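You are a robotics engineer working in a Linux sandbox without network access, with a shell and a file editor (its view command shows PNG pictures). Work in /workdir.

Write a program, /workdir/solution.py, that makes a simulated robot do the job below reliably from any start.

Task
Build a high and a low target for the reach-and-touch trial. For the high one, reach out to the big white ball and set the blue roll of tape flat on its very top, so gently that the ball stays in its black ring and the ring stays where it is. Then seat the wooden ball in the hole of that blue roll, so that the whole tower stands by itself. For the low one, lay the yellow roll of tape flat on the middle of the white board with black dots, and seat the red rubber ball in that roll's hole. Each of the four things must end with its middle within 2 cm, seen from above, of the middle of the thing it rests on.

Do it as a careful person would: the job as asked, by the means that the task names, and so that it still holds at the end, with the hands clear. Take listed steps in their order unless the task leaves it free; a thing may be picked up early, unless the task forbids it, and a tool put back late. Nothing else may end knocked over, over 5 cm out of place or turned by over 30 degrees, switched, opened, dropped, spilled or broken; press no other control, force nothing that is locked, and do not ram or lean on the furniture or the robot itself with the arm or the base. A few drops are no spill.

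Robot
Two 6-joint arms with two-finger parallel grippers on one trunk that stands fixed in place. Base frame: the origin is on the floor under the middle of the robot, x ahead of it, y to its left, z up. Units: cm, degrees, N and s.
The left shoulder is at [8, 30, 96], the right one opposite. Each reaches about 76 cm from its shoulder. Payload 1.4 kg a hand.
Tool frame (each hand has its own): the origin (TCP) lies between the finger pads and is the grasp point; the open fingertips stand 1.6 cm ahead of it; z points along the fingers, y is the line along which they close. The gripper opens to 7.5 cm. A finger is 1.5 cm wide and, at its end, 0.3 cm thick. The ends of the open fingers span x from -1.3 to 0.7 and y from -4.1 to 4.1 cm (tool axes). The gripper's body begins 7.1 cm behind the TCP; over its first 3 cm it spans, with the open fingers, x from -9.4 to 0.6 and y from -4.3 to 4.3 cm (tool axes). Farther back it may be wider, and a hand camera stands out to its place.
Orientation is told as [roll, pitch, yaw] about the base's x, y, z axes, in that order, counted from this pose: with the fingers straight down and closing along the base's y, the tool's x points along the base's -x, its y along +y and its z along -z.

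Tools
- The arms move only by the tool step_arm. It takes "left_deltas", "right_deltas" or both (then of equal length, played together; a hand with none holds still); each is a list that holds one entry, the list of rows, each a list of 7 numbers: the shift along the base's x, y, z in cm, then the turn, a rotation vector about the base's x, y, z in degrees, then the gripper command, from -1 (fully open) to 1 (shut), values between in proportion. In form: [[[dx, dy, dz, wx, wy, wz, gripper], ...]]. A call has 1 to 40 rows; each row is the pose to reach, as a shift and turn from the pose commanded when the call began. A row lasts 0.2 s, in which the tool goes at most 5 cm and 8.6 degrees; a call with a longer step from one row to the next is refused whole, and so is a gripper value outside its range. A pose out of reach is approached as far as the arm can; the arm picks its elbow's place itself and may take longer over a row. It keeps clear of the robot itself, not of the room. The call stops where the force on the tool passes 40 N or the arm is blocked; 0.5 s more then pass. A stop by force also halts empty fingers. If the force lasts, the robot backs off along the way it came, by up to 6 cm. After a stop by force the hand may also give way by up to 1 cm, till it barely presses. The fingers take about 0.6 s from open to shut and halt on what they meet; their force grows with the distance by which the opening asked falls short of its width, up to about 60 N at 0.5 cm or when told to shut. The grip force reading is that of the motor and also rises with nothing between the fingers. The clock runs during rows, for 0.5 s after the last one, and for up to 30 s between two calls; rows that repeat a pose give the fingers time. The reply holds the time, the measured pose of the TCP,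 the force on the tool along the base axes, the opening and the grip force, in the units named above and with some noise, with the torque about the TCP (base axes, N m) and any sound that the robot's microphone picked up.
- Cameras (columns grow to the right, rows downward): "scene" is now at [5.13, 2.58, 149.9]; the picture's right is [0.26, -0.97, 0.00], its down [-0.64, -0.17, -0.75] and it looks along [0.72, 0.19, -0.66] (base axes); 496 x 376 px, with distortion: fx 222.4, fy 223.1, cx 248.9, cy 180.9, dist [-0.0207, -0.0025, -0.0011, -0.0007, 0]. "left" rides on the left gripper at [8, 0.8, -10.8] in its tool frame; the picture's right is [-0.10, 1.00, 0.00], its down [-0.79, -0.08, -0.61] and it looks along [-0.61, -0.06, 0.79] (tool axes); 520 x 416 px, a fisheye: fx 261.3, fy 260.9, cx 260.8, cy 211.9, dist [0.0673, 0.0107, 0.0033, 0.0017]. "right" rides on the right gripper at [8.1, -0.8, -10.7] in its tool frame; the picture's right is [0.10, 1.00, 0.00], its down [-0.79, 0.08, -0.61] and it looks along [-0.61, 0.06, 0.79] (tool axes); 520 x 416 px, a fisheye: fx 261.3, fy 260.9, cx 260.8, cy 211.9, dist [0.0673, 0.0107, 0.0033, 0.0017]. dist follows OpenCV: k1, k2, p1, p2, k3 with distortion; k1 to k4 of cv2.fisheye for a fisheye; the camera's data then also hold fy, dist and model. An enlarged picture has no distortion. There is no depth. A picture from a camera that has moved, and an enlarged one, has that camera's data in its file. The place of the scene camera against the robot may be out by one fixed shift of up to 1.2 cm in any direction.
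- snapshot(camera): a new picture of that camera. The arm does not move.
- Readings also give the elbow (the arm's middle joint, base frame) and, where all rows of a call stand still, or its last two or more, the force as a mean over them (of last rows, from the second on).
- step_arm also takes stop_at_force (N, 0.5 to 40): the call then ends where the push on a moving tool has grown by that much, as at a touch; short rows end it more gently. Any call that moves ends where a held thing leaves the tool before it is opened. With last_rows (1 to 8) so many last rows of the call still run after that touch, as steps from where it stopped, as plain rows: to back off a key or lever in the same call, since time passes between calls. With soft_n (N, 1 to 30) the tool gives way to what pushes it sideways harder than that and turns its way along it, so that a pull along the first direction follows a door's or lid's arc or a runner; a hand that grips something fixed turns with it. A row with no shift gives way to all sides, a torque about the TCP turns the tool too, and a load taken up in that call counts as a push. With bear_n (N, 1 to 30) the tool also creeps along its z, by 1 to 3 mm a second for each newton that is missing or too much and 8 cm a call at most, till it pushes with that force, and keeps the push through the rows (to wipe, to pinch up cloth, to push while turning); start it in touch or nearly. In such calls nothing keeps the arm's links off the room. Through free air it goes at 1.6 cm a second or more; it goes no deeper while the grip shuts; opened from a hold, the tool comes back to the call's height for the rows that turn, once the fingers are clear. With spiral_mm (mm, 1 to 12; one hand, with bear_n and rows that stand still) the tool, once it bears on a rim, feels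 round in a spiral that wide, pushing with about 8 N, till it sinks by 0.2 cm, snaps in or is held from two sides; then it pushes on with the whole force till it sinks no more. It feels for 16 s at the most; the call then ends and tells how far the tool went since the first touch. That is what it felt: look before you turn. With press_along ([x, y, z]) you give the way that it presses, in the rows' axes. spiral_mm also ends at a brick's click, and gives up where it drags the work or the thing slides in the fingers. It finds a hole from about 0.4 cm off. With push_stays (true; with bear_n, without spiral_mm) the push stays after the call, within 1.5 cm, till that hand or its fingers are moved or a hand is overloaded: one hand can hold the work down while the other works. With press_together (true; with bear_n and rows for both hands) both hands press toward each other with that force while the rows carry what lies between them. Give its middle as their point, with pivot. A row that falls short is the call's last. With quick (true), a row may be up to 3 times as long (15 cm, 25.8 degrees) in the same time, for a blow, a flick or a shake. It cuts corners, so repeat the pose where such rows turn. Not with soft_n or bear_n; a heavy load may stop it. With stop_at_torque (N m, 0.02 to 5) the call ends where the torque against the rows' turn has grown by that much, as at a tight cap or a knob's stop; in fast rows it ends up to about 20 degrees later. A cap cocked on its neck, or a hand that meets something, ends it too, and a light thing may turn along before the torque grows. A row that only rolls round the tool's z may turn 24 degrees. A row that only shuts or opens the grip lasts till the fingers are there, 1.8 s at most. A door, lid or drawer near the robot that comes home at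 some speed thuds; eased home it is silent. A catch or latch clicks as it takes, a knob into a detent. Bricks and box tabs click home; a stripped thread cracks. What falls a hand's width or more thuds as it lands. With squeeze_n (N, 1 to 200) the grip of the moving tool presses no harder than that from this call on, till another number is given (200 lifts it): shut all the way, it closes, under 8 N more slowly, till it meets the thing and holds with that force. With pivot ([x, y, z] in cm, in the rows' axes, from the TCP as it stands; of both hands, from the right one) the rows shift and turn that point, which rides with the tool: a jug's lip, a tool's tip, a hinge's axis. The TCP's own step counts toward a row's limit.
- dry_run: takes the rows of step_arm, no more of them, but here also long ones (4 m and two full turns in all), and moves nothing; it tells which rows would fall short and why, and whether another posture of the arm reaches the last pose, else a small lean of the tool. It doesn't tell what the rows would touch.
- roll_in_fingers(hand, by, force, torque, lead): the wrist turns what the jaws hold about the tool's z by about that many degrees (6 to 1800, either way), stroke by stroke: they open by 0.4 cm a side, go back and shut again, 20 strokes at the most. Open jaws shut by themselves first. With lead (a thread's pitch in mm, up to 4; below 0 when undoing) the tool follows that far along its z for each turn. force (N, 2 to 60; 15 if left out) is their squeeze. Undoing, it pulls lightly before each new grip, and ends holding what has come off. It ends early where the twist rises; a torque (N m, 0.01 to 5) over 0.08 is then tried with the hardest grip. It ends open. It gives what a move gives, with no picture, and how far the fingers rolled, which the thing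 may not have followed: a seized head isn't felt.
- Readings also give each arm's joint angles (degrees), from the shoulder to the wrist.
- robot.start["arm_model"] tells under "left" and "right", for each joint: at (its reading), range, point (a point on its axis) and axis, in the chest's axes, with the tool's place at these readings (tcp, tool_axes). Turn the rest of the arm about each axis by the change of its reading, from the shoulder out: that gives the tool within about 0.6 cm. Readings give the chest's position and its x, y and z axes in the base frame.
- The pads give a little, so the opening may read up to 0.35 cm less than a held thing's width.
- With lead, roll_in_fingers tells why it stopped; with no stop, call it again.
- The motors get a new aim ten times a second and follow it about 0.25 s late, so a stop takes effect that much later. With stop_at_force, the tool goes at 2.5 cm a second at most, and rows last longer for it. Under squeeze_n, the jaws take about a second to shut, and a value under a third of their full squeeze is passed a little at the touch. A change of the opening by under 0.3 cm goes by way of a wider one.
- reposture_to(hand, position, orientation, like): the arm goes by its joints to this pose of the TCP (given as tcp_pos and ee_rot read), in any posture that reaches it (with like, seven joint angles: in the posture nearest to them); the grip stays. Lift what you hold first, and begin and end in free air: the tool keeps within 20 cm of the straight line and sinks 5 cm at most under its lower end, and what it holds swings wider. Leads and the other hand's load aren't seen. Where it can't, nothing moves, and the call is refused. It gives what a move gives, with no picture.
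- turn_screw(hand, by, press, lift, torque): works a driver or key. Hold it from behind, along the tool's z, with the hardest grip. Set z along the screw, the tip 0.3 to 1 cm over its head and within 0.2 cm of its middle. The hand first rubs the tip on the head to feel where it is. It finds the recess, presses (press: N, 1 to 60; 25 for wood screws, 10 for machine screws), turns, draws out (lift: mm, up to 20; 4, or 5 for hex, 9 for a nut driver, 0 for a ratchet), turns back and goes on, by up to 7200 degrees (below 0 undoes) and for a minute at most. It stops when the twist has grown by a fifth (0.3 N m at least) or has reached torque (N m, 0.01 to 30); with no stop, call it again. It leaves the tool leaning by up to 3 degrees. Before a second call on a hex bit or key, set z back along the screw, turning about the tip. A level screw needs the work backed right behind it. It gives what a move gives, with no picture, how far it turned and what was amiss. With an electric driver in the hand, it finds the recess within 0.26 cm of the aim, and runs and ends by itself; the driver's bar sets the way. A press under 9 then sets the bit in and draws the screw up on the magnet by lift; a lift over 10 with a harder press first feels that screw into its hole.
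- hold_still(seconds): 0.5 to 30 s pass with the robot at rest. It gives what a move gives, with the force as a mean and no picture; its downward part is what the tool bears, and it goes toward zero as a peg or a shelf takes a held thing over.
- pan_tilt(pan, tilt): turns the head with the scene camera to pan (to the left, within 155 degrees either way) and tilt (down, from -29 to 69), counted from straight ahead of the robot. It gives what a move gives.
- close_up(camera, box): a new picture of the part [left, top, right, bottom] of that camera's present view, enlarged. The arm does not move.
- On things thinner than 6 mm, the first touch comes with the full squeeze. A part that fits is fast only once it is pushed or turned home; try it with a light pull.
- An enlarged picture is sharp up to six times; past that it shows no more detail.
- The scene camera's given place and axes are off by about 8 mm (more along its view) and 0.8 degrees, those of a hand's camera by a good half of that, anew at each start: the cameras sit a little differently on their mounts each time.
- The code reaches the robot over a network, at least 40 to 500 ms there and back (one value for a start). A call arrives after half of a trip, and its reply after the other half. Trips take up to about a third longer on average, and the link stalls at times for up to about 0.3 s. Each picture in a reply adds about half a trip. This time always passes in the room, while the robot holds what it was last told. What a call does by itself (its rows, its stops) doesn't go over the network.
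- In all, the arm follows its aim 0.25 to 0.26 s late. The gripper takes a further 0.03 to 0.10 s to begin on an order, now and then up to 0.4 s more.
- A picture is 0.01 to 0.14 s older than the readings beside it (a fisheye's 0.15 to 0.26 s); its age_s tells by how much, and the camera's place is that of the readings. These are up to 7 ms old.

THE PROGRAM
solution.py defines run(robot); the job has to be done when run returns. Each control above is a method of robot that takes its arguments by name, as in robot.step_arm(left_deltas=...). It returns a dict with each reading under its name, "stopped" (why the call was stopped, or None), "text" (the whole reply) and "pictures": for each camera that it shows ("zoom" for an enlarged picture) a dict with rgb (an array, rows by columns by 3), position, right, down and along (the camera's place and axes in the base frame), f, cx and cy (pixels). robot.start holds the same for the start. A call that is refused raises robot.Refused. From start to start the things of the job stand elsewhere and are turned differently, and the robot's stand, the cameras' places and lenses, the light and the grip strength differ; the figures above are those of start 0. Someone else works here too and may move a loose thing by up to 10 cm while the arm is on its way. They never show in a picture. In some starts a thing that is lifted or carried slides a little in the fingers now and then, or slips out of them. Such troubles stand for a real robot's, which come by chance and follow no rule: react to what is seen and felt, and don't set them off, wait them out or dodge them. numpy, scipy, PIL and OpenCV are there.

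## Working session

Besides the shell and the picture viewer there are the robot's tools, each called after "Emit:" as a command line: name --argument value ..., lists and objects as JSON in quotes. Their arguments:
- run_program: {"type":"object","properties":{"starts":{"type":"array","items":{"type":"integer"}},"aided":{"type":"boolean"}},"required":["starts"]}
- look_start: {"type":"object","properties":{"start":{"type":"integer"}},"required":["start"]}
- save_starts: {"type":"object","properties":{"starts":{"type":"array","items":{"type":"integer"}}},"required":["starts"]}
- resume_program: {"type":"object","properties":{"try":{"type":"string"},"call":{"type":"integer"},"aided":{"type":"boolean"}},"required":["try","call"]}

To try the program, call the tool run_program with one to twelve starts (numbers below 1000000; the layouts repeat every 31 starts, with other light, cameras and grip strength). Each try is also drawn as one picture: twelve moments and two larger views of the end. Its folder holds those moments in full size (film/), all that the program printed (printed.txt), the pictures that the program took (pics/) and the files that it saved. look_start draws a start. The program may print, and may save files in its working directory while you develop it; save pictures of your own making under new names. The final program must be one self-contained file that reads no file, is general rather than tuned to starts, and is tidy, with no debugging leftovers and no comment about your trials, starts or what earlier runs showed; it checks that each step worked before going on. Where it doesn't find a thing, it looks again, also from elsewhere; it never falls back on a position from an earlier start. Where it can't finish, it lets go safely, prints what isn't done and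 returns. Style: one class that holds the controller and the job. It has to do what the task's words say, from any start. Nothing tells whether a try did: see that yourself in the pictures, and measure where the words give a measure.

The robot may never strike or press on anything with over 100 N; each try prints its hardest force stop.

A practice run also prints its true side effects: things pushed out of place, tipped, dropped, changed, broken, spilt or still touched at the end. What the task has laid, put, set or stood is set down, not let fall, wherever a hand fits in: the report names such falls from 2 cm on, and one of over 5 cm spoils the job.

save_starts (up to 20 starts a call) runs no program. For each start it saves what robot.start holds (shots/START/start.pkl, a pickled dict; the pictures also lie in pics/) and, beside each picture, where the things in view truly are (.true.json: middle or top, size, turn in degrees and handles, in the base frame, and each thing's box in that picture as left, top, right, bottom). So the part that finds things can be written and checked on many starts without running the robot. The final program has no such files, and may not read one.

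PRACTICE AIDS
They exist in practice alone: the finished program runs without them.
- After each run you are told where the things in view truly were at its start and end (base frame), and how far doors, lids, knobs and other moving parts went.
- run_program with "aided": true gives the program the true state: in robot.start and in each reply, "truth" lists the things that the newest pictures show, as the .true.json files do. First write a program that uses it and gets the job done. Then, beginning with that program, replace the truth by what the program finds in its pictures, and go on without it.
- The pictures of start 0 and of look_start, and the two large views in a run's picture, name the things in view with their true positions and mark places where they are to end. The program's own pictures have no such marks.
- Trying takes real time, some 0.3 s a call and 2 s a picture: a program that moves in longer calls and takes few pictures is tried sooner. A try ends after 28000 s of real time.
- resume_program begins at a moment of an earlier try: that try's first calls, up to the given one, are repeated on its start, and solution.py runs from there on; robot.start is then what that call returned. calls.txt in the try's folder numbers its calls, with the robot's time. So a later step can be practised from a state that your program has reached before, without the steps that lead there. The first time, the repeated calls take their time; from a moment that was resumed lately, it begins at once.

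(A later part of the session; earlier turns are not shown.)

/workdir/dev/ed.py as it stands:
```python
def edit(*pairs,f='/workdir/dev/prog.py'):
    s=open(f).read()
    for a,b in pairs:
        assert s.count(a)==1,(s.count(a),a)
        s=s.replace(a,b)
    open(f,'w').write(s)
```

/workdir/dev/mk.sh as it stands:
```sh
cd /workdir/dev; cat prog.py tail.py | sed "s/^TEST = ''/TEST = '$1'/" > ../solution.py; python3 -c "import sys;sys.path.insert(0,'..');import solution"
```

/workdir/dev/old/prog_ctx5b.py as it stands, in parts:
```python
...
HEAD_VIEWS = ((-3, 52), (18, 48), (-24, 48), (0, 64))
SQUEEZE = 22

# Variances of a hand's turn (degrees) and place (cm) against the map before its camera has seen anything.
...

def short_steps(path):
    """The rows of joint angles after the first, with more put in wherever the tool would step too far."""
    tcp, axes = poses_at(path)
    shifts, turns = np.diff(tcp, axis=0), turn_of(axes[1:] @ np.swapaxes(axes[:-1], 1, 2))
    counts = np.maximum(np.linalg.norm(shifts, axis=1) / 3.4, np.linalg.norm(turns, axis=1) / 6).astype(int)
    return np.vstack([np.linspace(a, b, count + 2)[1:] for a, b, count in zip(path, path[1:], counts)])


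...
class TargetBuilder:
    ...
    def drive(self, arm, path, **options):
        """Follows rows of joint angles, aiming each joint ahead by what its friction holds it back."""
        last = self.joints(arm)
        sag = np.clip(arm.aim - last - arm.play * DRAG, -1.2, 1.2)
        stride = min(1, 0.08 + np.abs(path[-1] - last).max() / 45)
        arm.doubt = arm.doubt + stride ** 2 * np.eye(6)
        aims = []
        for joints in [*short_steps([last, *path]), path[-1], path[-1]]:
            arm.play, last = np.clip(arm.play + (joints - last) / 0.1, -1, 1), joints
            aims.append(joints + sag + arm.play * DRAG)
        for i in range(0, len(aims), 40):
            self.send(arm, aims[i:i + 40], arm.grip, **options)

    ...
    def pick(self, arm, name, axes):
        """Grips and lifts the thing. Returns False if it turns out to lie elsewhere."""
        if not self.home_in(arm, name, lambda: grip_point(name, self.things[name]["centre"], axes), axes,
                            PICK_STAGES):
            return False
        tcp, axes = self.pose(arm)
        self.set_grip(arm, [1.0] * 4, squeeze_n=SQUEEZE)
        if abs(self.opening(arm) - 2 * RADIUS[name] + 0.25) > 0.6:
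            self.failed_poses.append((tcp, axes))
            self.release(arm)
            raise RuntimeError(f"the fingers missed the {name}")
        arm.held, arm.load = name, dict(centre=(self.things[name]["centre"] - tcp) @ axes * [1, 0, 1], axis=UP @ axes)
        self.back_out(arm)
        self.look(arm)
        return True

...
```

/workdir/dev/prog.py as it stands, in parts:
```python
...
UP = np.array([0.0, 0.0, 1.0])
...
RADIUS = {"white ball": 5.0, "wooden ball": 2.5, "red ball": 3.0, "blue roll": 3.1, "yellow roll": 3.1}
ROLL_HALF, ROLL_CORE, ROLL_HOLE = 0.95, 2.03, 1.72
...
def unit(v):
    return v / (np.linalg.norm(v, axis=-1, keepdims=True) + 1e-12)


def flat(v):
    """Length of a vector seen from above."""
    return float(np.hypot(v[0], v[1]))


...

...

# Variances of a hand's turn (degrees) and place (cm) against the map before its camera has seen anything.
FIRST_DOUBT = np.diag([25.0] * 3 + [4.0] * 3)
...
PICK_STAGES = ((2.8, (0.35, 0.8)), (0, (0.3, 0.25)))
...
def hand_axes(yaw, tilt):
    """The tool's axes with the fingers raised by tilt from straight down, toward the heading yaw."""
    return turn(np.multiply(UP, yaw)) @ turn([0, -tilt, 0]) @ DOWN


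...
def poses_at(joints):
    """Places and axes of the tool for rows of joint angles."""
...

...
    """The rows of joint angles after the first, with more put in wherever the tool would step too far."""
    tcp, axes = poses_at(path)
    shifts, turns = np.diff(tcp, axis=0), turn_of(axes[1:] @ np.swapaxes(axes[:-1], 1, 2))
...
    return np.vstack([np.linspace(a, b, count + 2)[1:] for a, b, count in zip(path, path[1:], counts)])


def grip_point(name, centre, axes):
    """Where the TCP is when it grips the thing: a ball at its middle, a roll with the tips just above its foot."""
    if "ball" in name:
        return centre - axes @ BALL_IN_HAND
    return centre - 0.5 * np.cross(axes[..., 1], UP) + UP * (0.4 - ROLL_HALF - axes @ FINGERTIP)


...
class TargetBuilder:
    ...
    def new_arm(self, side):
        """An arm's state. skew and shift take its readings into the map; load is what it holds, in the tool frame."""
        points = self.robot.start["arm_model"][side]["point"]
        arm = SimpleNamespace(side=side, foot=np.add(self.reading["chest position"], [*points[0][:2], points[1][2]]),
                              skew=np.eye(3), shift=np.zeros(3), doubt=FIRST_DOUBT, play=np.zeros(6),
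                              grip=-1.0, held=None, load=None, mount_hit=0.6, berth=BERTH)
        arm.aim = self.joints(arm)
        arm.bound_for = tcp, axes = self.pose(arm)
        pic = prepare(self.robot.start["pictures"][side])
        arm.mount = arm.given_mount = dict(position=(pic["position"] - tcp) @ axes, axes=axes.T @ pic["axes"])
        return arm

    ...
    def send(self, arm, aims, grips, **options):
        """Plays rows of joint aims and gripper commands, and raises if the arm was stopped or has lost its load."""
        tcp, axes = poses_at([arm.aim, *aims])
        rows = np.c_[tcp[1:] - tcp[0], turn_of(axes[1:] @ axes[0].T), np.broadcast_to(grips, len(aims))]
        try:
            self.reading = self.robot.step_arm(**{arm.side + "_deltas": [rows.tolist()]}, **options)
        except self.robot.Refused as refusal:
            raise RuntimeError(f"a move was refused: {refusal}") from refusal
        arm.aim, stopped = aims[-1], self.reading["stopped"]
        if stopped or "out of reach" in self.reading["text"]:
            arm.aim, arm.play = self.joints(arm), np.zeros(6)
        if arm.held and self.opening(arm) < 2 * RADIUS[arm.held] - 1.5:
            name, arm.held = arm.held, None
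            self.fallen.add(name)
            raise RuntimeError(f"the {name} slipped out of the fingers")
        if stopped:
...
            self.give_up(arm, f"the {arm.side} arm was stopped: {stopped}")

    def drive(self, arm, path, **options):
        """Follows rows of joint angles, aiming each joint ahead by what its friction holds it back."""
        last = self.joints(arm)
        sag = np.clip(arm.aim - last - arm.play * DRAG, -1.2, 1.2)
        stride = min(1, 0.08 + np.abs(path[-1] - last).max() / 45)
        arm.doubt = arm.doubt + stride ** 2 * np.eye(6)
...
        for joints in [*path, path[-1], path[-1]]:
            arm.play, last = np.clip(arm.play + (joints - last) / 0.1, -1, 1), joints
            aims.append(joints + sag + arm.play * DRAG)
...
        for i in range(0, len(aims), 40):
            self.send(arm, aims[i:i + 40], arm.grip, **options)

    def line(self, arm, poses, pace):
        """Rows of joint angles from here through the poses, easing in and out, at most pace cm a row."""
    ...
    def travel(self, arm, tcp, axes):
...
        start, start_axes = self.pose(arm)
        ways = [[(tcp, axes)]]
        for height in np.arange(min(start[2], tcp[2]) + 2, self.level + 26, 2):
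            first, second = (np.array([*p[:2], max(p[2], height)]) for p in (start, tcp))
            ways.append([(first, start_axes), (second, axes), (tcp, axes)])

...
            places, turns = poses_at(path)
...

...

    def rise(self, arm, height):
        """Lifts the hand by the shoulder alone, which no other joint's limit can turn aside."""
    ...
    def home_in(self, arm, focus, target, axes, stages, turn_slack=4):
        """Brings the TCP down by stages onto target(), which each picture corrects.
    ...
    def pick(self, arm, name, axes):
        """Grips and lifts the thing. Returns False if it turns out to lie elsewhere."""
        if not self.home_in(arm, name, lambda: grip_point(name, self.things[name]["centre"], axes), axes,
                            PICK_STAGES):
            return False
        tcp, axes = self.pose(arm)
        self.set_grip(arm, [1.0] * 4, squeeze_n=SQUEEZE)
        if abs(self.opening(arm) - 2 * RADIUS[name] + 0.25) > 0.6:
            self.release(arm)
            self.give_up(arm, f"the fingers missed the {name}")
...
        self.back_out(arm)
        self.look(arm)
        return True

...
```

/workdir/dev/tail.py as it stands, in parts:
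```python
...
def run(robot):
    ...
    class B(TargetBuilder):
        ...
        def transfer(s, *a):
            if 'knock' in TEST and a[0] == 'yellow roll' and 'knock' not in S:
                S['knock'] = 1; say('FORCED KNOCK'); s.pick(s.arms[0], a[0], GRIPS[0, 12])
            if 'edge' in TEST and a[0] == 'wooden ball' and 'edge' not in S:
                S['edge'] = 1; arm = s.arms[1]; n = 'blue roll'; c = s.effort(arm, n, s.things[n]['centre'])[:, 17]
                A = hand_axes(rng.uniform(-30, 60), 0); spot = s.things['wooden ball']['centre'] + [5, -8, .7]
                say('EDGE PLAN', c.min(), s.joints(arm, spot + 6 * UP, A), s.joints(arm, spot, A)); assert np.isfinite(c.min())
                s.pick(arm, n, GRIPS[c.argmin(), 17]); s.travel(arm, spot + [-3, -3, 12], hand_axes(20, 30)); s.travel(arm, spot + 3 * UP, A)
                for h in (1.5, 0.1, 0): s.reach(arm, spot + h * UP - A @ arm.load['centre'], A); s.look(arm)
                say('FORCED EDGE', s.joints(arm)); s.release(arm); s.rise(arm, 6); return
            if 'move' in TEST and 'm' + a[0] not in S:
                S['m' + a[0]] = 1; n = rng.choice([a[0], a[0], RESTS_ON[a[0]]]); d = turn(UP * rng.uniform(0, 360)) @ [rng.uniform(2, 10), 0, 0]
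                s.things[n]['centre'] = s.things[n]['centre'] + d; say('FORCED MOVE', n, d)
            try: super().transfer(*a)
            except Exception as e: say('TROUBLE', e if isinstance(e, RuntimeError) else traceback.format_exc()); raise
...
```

```bash
cd /workdir/dev && python3 - <<'E'
from ed import edit
edit(('''def short_steps(path):
''','''def short_steps(path, longest=3.4):
'''),
("np.linalg.norm(shifts, axis=1) / 3.4,","np.linalg.norm(shifts, axis=1) / longest,"),
('''        aims = []
        for joints in [*short_steps([last, *path]), path[-1], path[-1]]:
''','''        aims = [arm.aim]
        for joints in [*path, path[-1], path[-1]]:
'''),
('''        for i in range(0, len(aims), 40):
''','''        aims = short_steps(aims, 4.5)
        for i in range(0, len(aims), 40):
'''),
("def short_steps(path, longest=3.4):","def short_steps(path, longest):"),
("            arm.caution = 2\n","            arm.berth = 2 * BERTH\n"),
("mount_hit=0.6, caution=1)","mount_hit=0.6, berth=BERTH)"),
("SQUEEZE = 22\n","\n# The fingers' force in N, and the room in cm that a travelling hand keeps until it has met with something.\nSQUEEZE, BERTH = 22, 3\n"),
('''        """Goes to a far pose by the lowest way that leaves room around the hand; after a knock, slower and wider."""
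''','''        """Goes to a far pose by the lowest way that leaves room around the hand, slower where there is less."""
'''),
('''        paths = [self.line(arm, way, 1.4 if arm.held else 2.8 / arm.caution) for way in ways]

        def cost(path):
            places, turns = poses_at(path)
            room = self.room(places + arm.foot + arm.shift, turns @ arm.skew, {arm.held}, RADIUS.get(arm.held, 0))
            return len(path) + 5 * np.sum(np.maximum(3 * arm.caution - room, 0) ** 2)

        self.drive(arm, min(paths, key=cost))
''','''
        def room(path):
            places, turns = poses_at(path)
            return self.room(places + arm.foot + arm.shift, turns @ arm.skew, {arm.held}, RADIUS.get(arm.held, 0))

        best = min((self.line(arm, way, 1.4 if arm.held else 2.8) for way in ways),
                   key=lambda path: len(path) + 5 * np.sum(np.maximum(arm.berth - room(path), 0) ** 2))
        self.drive(arm, short_steps([self.joints(arm), *best], np.maximum(room(best) / 3, 1)))
'''),
('''        arm.held, arm.load = name, dict(centre=(self.things[name]["centre"] - tcp) @ axes * [1, 0, 1], axis=UP @ axes)
''','''        thing, between_fingers = self.things[name], axes * [1, 0, 1]
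        arm.load = dict(centre=(thing["centre"] - tcp) @ between_fingers, axis=unit(thing["axis"] @ between_fingers))
        arm.held = name
'''))
edit(("spot = s.things['wooden ball']['centre'] + [7, -9, .7]","spot = s.things['wooden ball']['centre'] + [5, -8, .7]"),("A = hand_axes(rng.uniform(-30, 60), -5)","A = hand_axes(rng.uniform(-30, 60), 0)"),f='tail.py')
E
sh mk.sh "edge knock"; grep -n "^TEST" ../solution.py; awk 'length>120' prog.py; sed -n '/^def short_steps/,/^$/p' prog.py
```

```text
1169:TEST = 'edge knock'
def short_steps(path, longest):
    """The rows of joint angles after the first, with more put in wherever the tool would step too far."""
    tcp, axes = poses_at(path)
    shifts, turns = np.diff(tcp, axis=0), turn_of(axes[1:] @ np.swapaxes(axes[:-1], 1, 2))
    counts = np.maximum(np.linalg.norm(shifts, axis=1) / longest, np.linalg.norm(turns, axis=1) / 6).astype(int)
    return np.vstack([np.linspace(a, b, count + 2)[1:] for a, b, count in zip(path, path[1:], counts)])
```

Emit:
run_program --starts '[160,149,151]' --aided true

```text
start 160: the program ran to its end; ended at 498 s after 298 calls; force stops 1, the hardest at 40 N; side effects: none; picture: runs/023_start160/film.png
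truly, at the start (base frame, cm): insulating tape middle [42.4, -10.1, 85.9], turned 131.0 degrees; white ball middle [66.0, -17.0, 90.2], turned -90.0 degrees; wooden ball middle [40.0, -2.0, 87.5], turned -90.0 degrees; insulating tape middle [48.2, 25.2, 85.9], turned -117.0 degrees; dot calibration board middle [49.0, 8.0, 85.3], turned -90.0 degrees; red ball middle [37.0, 25.0, 88.0], turned -90.0 degrees; speed dial middle [57.8, 27.0, 91.0], turned to -50.0 degrees (shut -50.0, open 50.0); turntable switch middle [57.2, 42.0, 90.5], turned to -25.0 degrees (shut -25.0, open 25.0); rubber ball ring middle [66.0, -17.0, 85.7], turned -90.0 degrees; touch meter switch middle [58.3, 12.8, 91.0], turned to 25.0 degrees (shut -25.0, open 25.0); touch probe middle [41.0, 58.9, 86.0], turned -90.0 degrees; zero button middle [57.9, 3.5, 90.9], slid to -0.0 (shut 0.0, open 0.4); turntable platter middle [72.5, 33.2, 90.6], turned to 0.0 degrees (shut 0.0, open 360.0); reset button middle [68.0, 53.5, 89.9], slid to -0.0 (shut 0.0, open 0.4)
truly, at the end (base frame, cm): insulating tape middle [65.8, -17.0, 95.9], turned 113.0 degrees; white ball middle [66.0, -17.0, 90.2], turned -90.0 degrees; wooden ball middle [65.6, -17.1, 98.6], turned -112.0 degrees; insulating tape middle [48.9, 8.0, 86.5], turned -123.0 degrees; dot calibration board middle [49.0, 8.0, 85.3], turned -90.0 degrees; red ball middle [48.9, 8.0, 89.9], turned -105.0 degrees; turntable switch middle [57.2, 42.0, 90.5], turned to -25.0 degrees (shut -25.0, open 25.0); touch probe middle [41.0, 58.9, 86.0], turned -90.0 degrees; speed dial middle [57.8, 27.0, 91.0], turned to -50.0 degrees (shut -50.0, open 50.0); reset button middle [68.0, 53.5, 89.9], slid to -0.0 (shut 0.0, open 0.4); touch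 meter switch middle [58.3, 12.8, 91.0], turned to 25.0 degrees (shut -25.0, open 25.0); turntable platter middle [72.5, 33.2, 90.6], turned to 0.0 degrees (shut 0.0, open 360.0)
truly, parts that move: speed dial turns from -50 (shut) to 50 (open) degrees: -50 at the start, -50 to -50 on the way, -50 at the end; turntable switch turns from -25 (shut) to 25 (open) degrees: -25 at the start, -25 to -25 on the way, -25 at the end; touch meter switch turns from -25 (shut) to 25 (open) degrees: 25 at the start, 25 to 25 on the way, 25 at the end; zero button slides from 0 (shut) to 4 (open) mm: -0 at the start, -0 to -0 on the way, -0 at the end; turntable platter turns from 0 (shut) to 360 (open) degrees: 0 at the start, 0 to 0 on the way, 0 at the end; reset button slides from 0 (shut) to 4 (open) mm: -0 at the start, -0 to -0 on the way, -0 at the end; roll timer switch turns from -25 (shut) to 25 (open) degrees: -25 at the start, -25 to -25 on the way, -25 at the end; touch meter cup slides from -1 (shut) to 6 (open) mm: 0 at the start, 0 to 0 on the way, 0 at the end
Trouble: the right hand does not get to its aim.
Trouble: the left arm was stopped: stopped in row 34 (left hand): the force on the tool passed its limit at 40 N (the readings are from after the stop); the commanded pose is now the measured one.

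start 149: the program ran to its end; ended at 517 s after 287 calls; force stops 1, the hardest at 40 N; side effects: none; picture: runs/023_start149/film.png
truly, at the start (base frame, cm): insulating tape middle [52.6, -19.0, 85.9], turned -75.0 degrees; white ball middle [66.0, -22.0, 90.2], turned -90.0 degrees; wooden ball middle [40.0, -7.0, 87.5], turned -90.0 degrees; insulating tape middle [48.2, 20.6, 85.9], turned -175.0 degrees; dot calibration board middle [49.0, 3.0, 85.3], turned -90.0 degrees; red ball middle [37.0, 20.0, 88.0], turned -90.0 degrees; speed dial middle [57.8, 22.0, 91.0], turned to -50.0 degrees (shut -50.0, open 50.0); rubber ball ring middle [66.0, -22.0, 85.7], turned -90.0 degrees; touch meter switch middle [58.3, 7.8, 91.0], turned to 25.0 degrees (shut -25.0, open 25.0); touch probe middle [41.0, 53.9, 86.0], turned -90.0 degrees; turntable platter middle [72.5, 28.2, 90.6], turned to 0.0 degrees (shut 0.0, open 360.0); zero button middle [57.9, -1.5, 90.9], slid to -0.0 (shut 0.0, open 0.4); reset button middle [68.0, 48.5, 89.9], slid to -0.0 (shut 0.0, open 0.4); roll timer switch middle [67.3, 55.5, 90.0], turned to -25.0 degrees (shut -25.0, open 25.0); touch meter cup middle [71.0, 3.0, 92.0], slid to 0.0 (shut -0.1, open 0.6)
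truly, at the end (base frame, cm): insulating tape middle [65.9, -22.1, 95.9], turned -49.0 degrees; white ball middle [66.0, -22.0, 90.2], turned -90.0 degrees; wooden ball middle [65.8, -22.1, 98.6], turned -120.0 degrees; insulating tape middle [48.7, 2.9, 86.5], turned 178.0 degrees; dot calibration board middle [49.0, 3.0, 85.3], turned -90.0 degrees; red ball middle [48.7, 2.9, 89.9], turned -105.0 degrees; touch probe middle [41.0, 53.9, 86.0], turned -90.0 degrees; turntable switch middle [57.2, 37.0, 90.5], turned to -25.0 degrees (shut -25.0, open 25.0); speed dial middle [57.8, 22.0, 91.0], turned to -50.0 degrees (shut -50.0, open 50.0); reset button middle [68.0, 48.5, 89.9], slid to -0.0 (shut 0.0, open 0.4); roll timer switch middle [67.3, 55.5, 90.0], turned to -25.0 degrees (shut -25.0, open 25.0); rubber ball ring middle [66.0, -22.0, 85.7], turned -90.0 degrees; turntable platter middle [72.5, 28.2, 90.6], turned to 0.0 degrees (shut 0.0, open 360.0); touch meter switch middle [58.3, 7.8, 91.0], turned to 25.0 degrees (shut -25.0, open 25.0); blue ball middle [60.2, 77.5, 88.2], turned -90.0 degrees
truly, parts that move: speed dial turns from -50 (shut) to 50 (open) degrees: -50 at the start, -50 to -50 on the way, -50 at the end; touch meter switch turns from -25 (shut) to 25 (open) degrees: 25 at the start, 25 to 25 on the way, 25 at the end; turntable platter turns from 0 (shut) to 360 (open) degrees: 0 at the start, 0 to 0 on the way, 0 at the end; zero button slides from 0 (shut) to 4 (open) mm: -0 at the start, -0 to -0 on the way, -0 at the end; reset button slides from 0 (shut) to 4 (open) mm: -0 at the start, -0 to -0 on the way, -0 at the end; roll timer switch turns from -25 (shut) to 25 (open) degrees: -25 at the start, -25 to -25 on the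 way, -25 at the end; touch meter cup slides from -1 (shut) to 6 (open) mm: 0 at the start, 0 to 0 on the way, 0 at the end; turntable switch turns from -25 (shut) to 25 (open) degrees: -25 at the start, -25 to -25 on the way, -25 at the end
Trouble: the right hand does not get to its aim.
Trouble: the left arm was stopped: stopped in row 40 (left hand): the force on the tool passed its limit at 40 N (the readings are from after the stop); the commanded pose is now the measured one.

start 151: the program ran to its end; ended at 420 s after 264 calls; force stops 0; side effects: insulating tape on the floor; insulating tape was dropped, not set down; picture: runs/023_start151/film.png
truly, at the start (base frame, cm): insulating tape middle [45.9, -21.3, 85.9], turned -154.0 degrees; white ball middle [66.0, -27.0, 90.2], turned -90.0 degrees; wooden ball middle [40.0, -12.0, 87.5], turned -90.0 degrees; insulating tape middle [49.8, 13.5, 85.9], turned -45.0 degrees; dot calibration board middle [49.0, -2.0, 85.3], turned -90.0 degrees; red ball middle [37.0, 15.0, 88.0], turned -90.0 degrees; turntable switch middle [57.2, 32.0, 90.5], turned to -25.0 degrees (shut -25.0, open 25.0); speed dial middle [57.8, 17.0, 91.0], turned to -50.0 degrees (shut -50.0, open 50.0); touch probe middle [41.0, 48.9, 86.0], turned -90.0 degrees; rubber ball ring middle [66.0, -27.0, 85.7], turned -90.0 degrees; zero button middle [57.9, -6.5, 90.9], slid to -0.0 (shut 0.0, open 0.4); reset button middle [68.0, 43.5, 89.9], slid to -0.0 (shut 0.0, open 0.4); touch meter switch middle [58.3, 2.8, 91.0], turned to 25.0 degrees (shut -25.0, open 25.0); turntable platter middle [72.5, 23.2, 90.6], turned to 0.0 degrees (shut 0.0, open 360.0); roll timer switch middle [67.3, 50.5, 90.0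], turned to -25.0 degrees (shut -25.0, open 25.0); touch meter cup middle [71.0, -2.0, 92.0], slid to 0.0 (shut -0.1, open 0.6)
truly, at the end (base frame, cm): insulating tape middle [19.5, -35.5, 1.4], turned 131.0 degrees; white ball middle [66.0, -27.0, 90.2], turned -90.0 degrees; wooden ball middle [40.0, -12.0, 87.5], turned -90.0 degrees; insulating tape middle [49.1, -2.1, 86.5], turned -73.0 degrees; dot calibration board middle [49.0, -2.0, 85.3], turned -90.0 degrees; red ball middle [49.1, -2.1, 89.9], turned -105.0 degrees; touch probe middle [41.0, 48.9, 86.0], turned -90.0 degrees; turntable switch middle [57.2, 32.0, 90.5], turned to -25.0 degrees (shut -25.0, open 25.0); roll timer switch middle [67.3, 50.5, 90.0], turned to -25.0 degrees (shut -25.0, open 25.0); reset button middle [68.0, 43.5, 89.9], slid to -0.0 (shut 0.0, open 0.4); rubber ball ring middle [66.0, -27.0, 85.7], turned -90.0 degrees; speed dial middle [57.8, 17.0, 91.0], turned to -50.0 degrees (shut -50.0, open 50.0); blue ball middle [60.2, 72.5, 88.2], turned -90.0 degrees; ball tray middle [64.0, 72.5, 86.3], turned -90.0 degrees
truly, parts that move: turntable switch turns from -25 (shut) to 25 (open) degrees: -25 at the start, -25 to -25 on the way, -25 at the end; speed dial turns from -50 (shut) to 50 (open) degrees: -50 at the start, -50 to -50 on the way, -50 at the end; zero button slides from 0 (shut) to 4 (open) mm: -0 at the start, -0 to -0 on the way, -0 at the end; reset button slides from 0 (shut) to 4 (open) mm: -0 at the start, -0 to -0 on the way, -0 at the end; touch meter switch turns from -25 (shut) to 25 (open) degrees: 25 at the start, 25 to 25 on the way, 25 at the end; turntable platter turns from 0 (shut) to 360 (open) degrees: 0 at the start, 0 to 0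 on the way, 0 at the end; roll timer switch turns from -25 (shut) to 25 (open) degrees: -25 at the start, -25 to -25 on the way, -25 at the end; touch meter cup slides from -1 (shut) to 6 (open) mm: 0 at the start, 0 to 0 on the way, 0 at the end
Trouble: the blue roll slipped out of the fingers.
Trouble: the blue roll slipped out of the fingers.
Trouble: the left hand does not see the yellow roll.
Not done: the blue roll does not rest on the middle of the white ball.
Not done: the wooden ball does not rest on the middle of the blue roll.
```

```bash
cd /workdir; awk '/EDGE PLAN/{f=1} f' runs/023_start151/log.txt | grep "EDGE\|ROUTE\|HOME\|TRUE blue\|TROUBLE\|GRIP\|REPLY" | head -22 | sed -E 's/ +/ /g' | cut -c1-150; echo; awk '/FORCED EDGE/{f=1} f' runs/023_start149/log.txt | grep "ROUTE\|HOME\|TRUE blue\|TROUBLE\|reach\|load" | head -32 | sed -E 's/ +/ /g; s/skew.* w / w /' | cut -c1-130
```

```text
[56 95s] EDGE PLAN 4.268934358228 [17.01 38.18 46.66 79.64 -0.64 22.47] [17.01 38.61 59.61 66.25 -0.64 22.47]
[56 95s] HOME None -> blue roll yaw 7 tilt 85 [ 66.53 -26.12 97.19] q [ 1.77 32.63 95.97 -48.74 4.45 0.27] room 0.9
[62 111s] HOMED True [-0.07 -0.1 0.01]
[63 114s] TRUE blue roll [ 65.9 -26.8 95.9] moved [-0.1 0.2 0. ]
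[63 114s] GRIP 6.0 18.1 [ 66.58 -26.06 97.23]
[64 119s] TRUE blue roll [ 61. -27.3 101.6] moved [-4.9 -0.5 5.7]
[66 127s] TRUE blue roll [ 41.4 -23.1 100.1] moved [-19.6 4.2 -1.5]
[67 132s] TRUE blue roll [ 44.5 -20.2 91.6] moved [ 3.1 2.9 -8.5]
[68 134s] TRUE blue roll [ 44.6 -20.3 90.5] moved [ 0.1 -0.1 -1.1]
[70 137s] TRUE blue roll [ 44.9 -20.2 88.4] moved [ 0.3 0.1 -2.1]
[72 139s] TRUE blue roll [ 45.1 -19.9 88.1] moved [ 0.2 0.3 -0.3]
[73 139s] FORCED EDGE [17.73 39.82 57.99 67.01 -0.83 21.97]
[74 142s] TRUE blue roll [ 45.5 -19.7 88. ] moved [ 0.4 0.2 -0.1]
[74 142s] GRIP 7.5 0.1 [ 46.01 -19.23 89.76]
[94 157s] ROUTE blue roll right yaw 38 tilt 30 spot [36. -2. 87.11] cpu 1.4
[94 157s] HOME None -> blue roll yaw 38 tilt 30 [ 46.3 -19.34 89.88] q [12.28 15.7 96.88 24.56 11.54 21.94] room 3.0
[100 174s] HOMED True [ 0.03 -0.01 -0.04]
[101 178s] GRIP 5.96 19.0 [ 46.13 -19.29 90.19]
[102 181s] TRUE blue roll [ 46.2 -21.3 88.1] moved [ 0.7 -1.6 0.1]
[102 181s] REPLY stopped in row 10 (right hand): the held thing left the tool; the commanded pose is now the measured one {'stopped in row 10 (right h
[102 181s] TROUBLE the blue roll slipped out of the fingers
[103 182s] TRUE blue roll [ 46.3 -21.3 88.1] moved [0.1 0. 0. ]

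[76 147s] TRUE blue roll [ 45.3 -15.4 88. ] moved [ 0.3 -0.4 -0.2]
[98 164s] ROUTE blue roll right yaw -7 tilt 30 spot [34. 6. 87.3] cpu 1.4
[98 164s] HOME None -> blue roll yaw -7 tilt 30 [ 43.51 -16.3 90.3 ] q [ 22.48 18.53 91.73 28.75 -10.76 -23.78] room 3.5
[101 179s] reach [ 42.97 -16.47 93.11] err [ 0.1 0.19 -0.01] [ 0.08 0.06 -0.3 ] calls 1
[103 183s] reach [ 43.5 -16.29 90.32] err [ 0.05 0.09 -0.04] [-0.18 0.03 0.04] calls 1
[104 183s] HOMED True [-0.08 -0.19 0.07]
[105 186s] TRUE blue roll [ 45.3 -15.2 88. ] moved [0. 0.2 0. ]
[106 190s] TRUE blue roll [ 44.1 -15.4 93.7] moved [-1.2 -0.2 5.7]
[107 190s] look right tcp [ 42.26 -16.31 96.08]  w 6.03 load [0.07 0.01 1.09] tilt -60.0 side 2.8 hit 0.94
[107 190s] HOME blue roll -> None yaw 7 tilt 85 [32.93 5.85 89.11] q [ 69.85 35.44 116.82 -64.88 -58.47 -7.14] room 2.9
[109 200s] REPLY None {'right hand out of reach, approached as far as the arm can': "row 2 (row 2: the arm would meet the robot's 
[110 200s] look right tcp [28.16 5.43 96.32]  w 6.03 load [0.05 0.01 1.11] tilt -60.2 side 2.8 hit 0.92
[111 202s] REPLY None {'right hand out of reach, approached as far as the arm can': "row 2 (row 2: the arm would meet the robot's 
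[111 202s] reach [32.57 5.4 91.89] err [-4.41 0.01 4.24] [-0.81 0.31 -0.34] calls 1
[112 202s] look right tcp [28.11 5.45 96.14]  w 6.03 load [0.06 0.01 1.11] tilt -60.2 side 3.0 hit 0.91
[113 204s] REPLY None {'right hand out of reach, approached as far as the arm can': "row 1 (row 1: the arm would meet the robot's 
[113 204s] reach [32.62 5.47 91.47] err [-4.51 -0.03 4.66] [-0.94 0.28 -0.22] calls 1
[114 204s] look right tcp [28.11 5.44 96.13]  w 6.03 load [0.06 0.01 1.1 ] tilt -60.3 side 2.9 hit 0.91
[115 206s] REPLY None {'right hand out of reach, approached as far as the arm can': "row 1 (row 1: the arm would meet the robot's 
[115 206s] reach [32.68 5.53 91.11] err [-4.58 -0.09 5.01] [-1.03 0.24 -0.37] calls 1
[116 206s] look right tcp [28.09 5.46 96.11]  w 6.03 load [0.06 0.01 1.1 ] tilt -60.3 side 3.0 hit 0.91
[117 208s] REPLY None {'right hand out of reach, approached as far as the arm can': "row 1 (row 1: the arm would meet the robot's 
[117 208s] reach [32.71 5.57 90.81] err [-4.63 -0.11 5.29] [-1.06 0.22 -0.35] calls 1
[118 208s] look right tcp [28.09 5.48 96.09]  w 6.03 load [0.06 0.01 1.1 ] tilt -60.2 side 3.1 hit 0.90
[118 208s] TROUBLE the right hand does not get to its aim
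[118 208s] HOME blue roll -> None yaw 53 tilt 85 [ 43.3 -17.24 91.1 ] q [ 0.57 22.82 133.98 -70.49 55.36 9.82] room 3.3
[119 217s] TRUE blue roll [ 42.2 -19. 95.8] moved [-1.9 -3.6 2.1]
[120 219s] TRUE blue roll [ 42.2 -19.2 94.6] moved [ 0. -0.2 -1.2]
[121 219s] look right tcp [ 39.74 -21.2 96.26]  w 6.03 load [0.09 0.01 1.06] tilt -60.5 side 2.7 hit 0.97
[122 224s] TRUE blue roll [ 45.5 -15.7 92.4] moved [ 3.3 3.5 -2.2]
[122 224s] reach [ 42.79 -17.39 93.91] err [ 0.19 -0.1 0.08] [-0.02 -0. 0.17] calls 1
[123 224s] look right tcp [ 43.2 -17.52 94.08]  w 6.03 load [0.08 0.01 1.07] tilt -60.5 side 2.6 hit 0.96
```

```bash
cd /workdir/dev && python3 - <<'E'
from ed import edit
edit(('''        """Grips and lifts the thing. Returns False if it turns out to lie elsewhere."""
        if not self.home_in(arm, name, lambda: grip_point(name, self.things[name]["centre"], axes), axes,
                            PICK_STAGES):
            return False
''','''        """Grips and lifts the thing. Returns False if it turns out to lie elsewhere."""
        def target():
            """The TCP's place, 1 cm deeper on a roll that stands on its edge."""
            return grip_point(name, self.things[name]["centre"], axes) - flat(self.things[name]["axis"]) ** 2 * UP

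        if not self.home_in(arm, name, target, axes, PICK_STAGES):
            return False
'''))
E
cp prog.py old/prog_ctx5c.py; cp prog.py ../solution.py; cd ..; awk 'length>120' solution.py; python3 - <<'E'
import ast,re,collections
s=open('/workdir/solution.py').read();t=ast.parse(s)
names=[n.name for n in ast.walk(t) if isinstance(n,ast.FunctionDef)]+[x.id for n in t.body if isinstance(n,ast.Assign) for g in n.targets for x in ast.walk(g) if isinstance(x,ast.Name)]+[a.asname or a.name for n in t.body if isinstance(n,(ast.Import,ast.ImportFrom)) for a in n.names]
print('unused',[n for n in names if len(re.findall(r'\b'+n+r'\b',s))<2])
for f in ast.walk(t):
    if isinstance(f,ast.FunctionDef):
        st={x.id for x in ast.walk(f) if isinstance(x,ast.Name) and isinstance(x.ctx,ast.Store)}|{a.arg for a in f.args.args}
        ld={x.id for x in ast.walk(f) if isinstance(x,ast.Name) and isinstance(x.ctx,ast.Load)}
        if st-ld-{'_','self'}: print(f.name,st-ld-{'_','self'})
print(re.findall(r'.*(?:truth|open\(|pickle|print\().*',s))
E
```

```text
unused ['__init__', 'ROLL_HOLE']
['            print(f"Trouble: {trouble}.")', '                print(f"Not done: the {name} does not rest on the middle of the {base}.")']
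```

```bash
cd /workdir/dev && python3 - <<'E'
from ed import edit
edit(("ROLL_HALF, ROLL_CORE, ROLL_HOLE = 0.95, 2.03, 1.72","ROLL_HALF, ROLL_CORE = 0.95, 2.03"))
E
cp prog.py ../solution.py; cd ..; python3 -c "import solution"; grep -c "" solution.py; grep -n "1 cm deeper" solution.py; tail -4 solution.py; md5sum solution.py
```

```text
1167
1040:            """The TCP's place, 1 cm deeper on a roll that stands on its edge."""


def run(robot):
    TargetBuilder(robot).run()
dbe6f117d62b9fe81bd45b7cc02aa44b  solution.py
```

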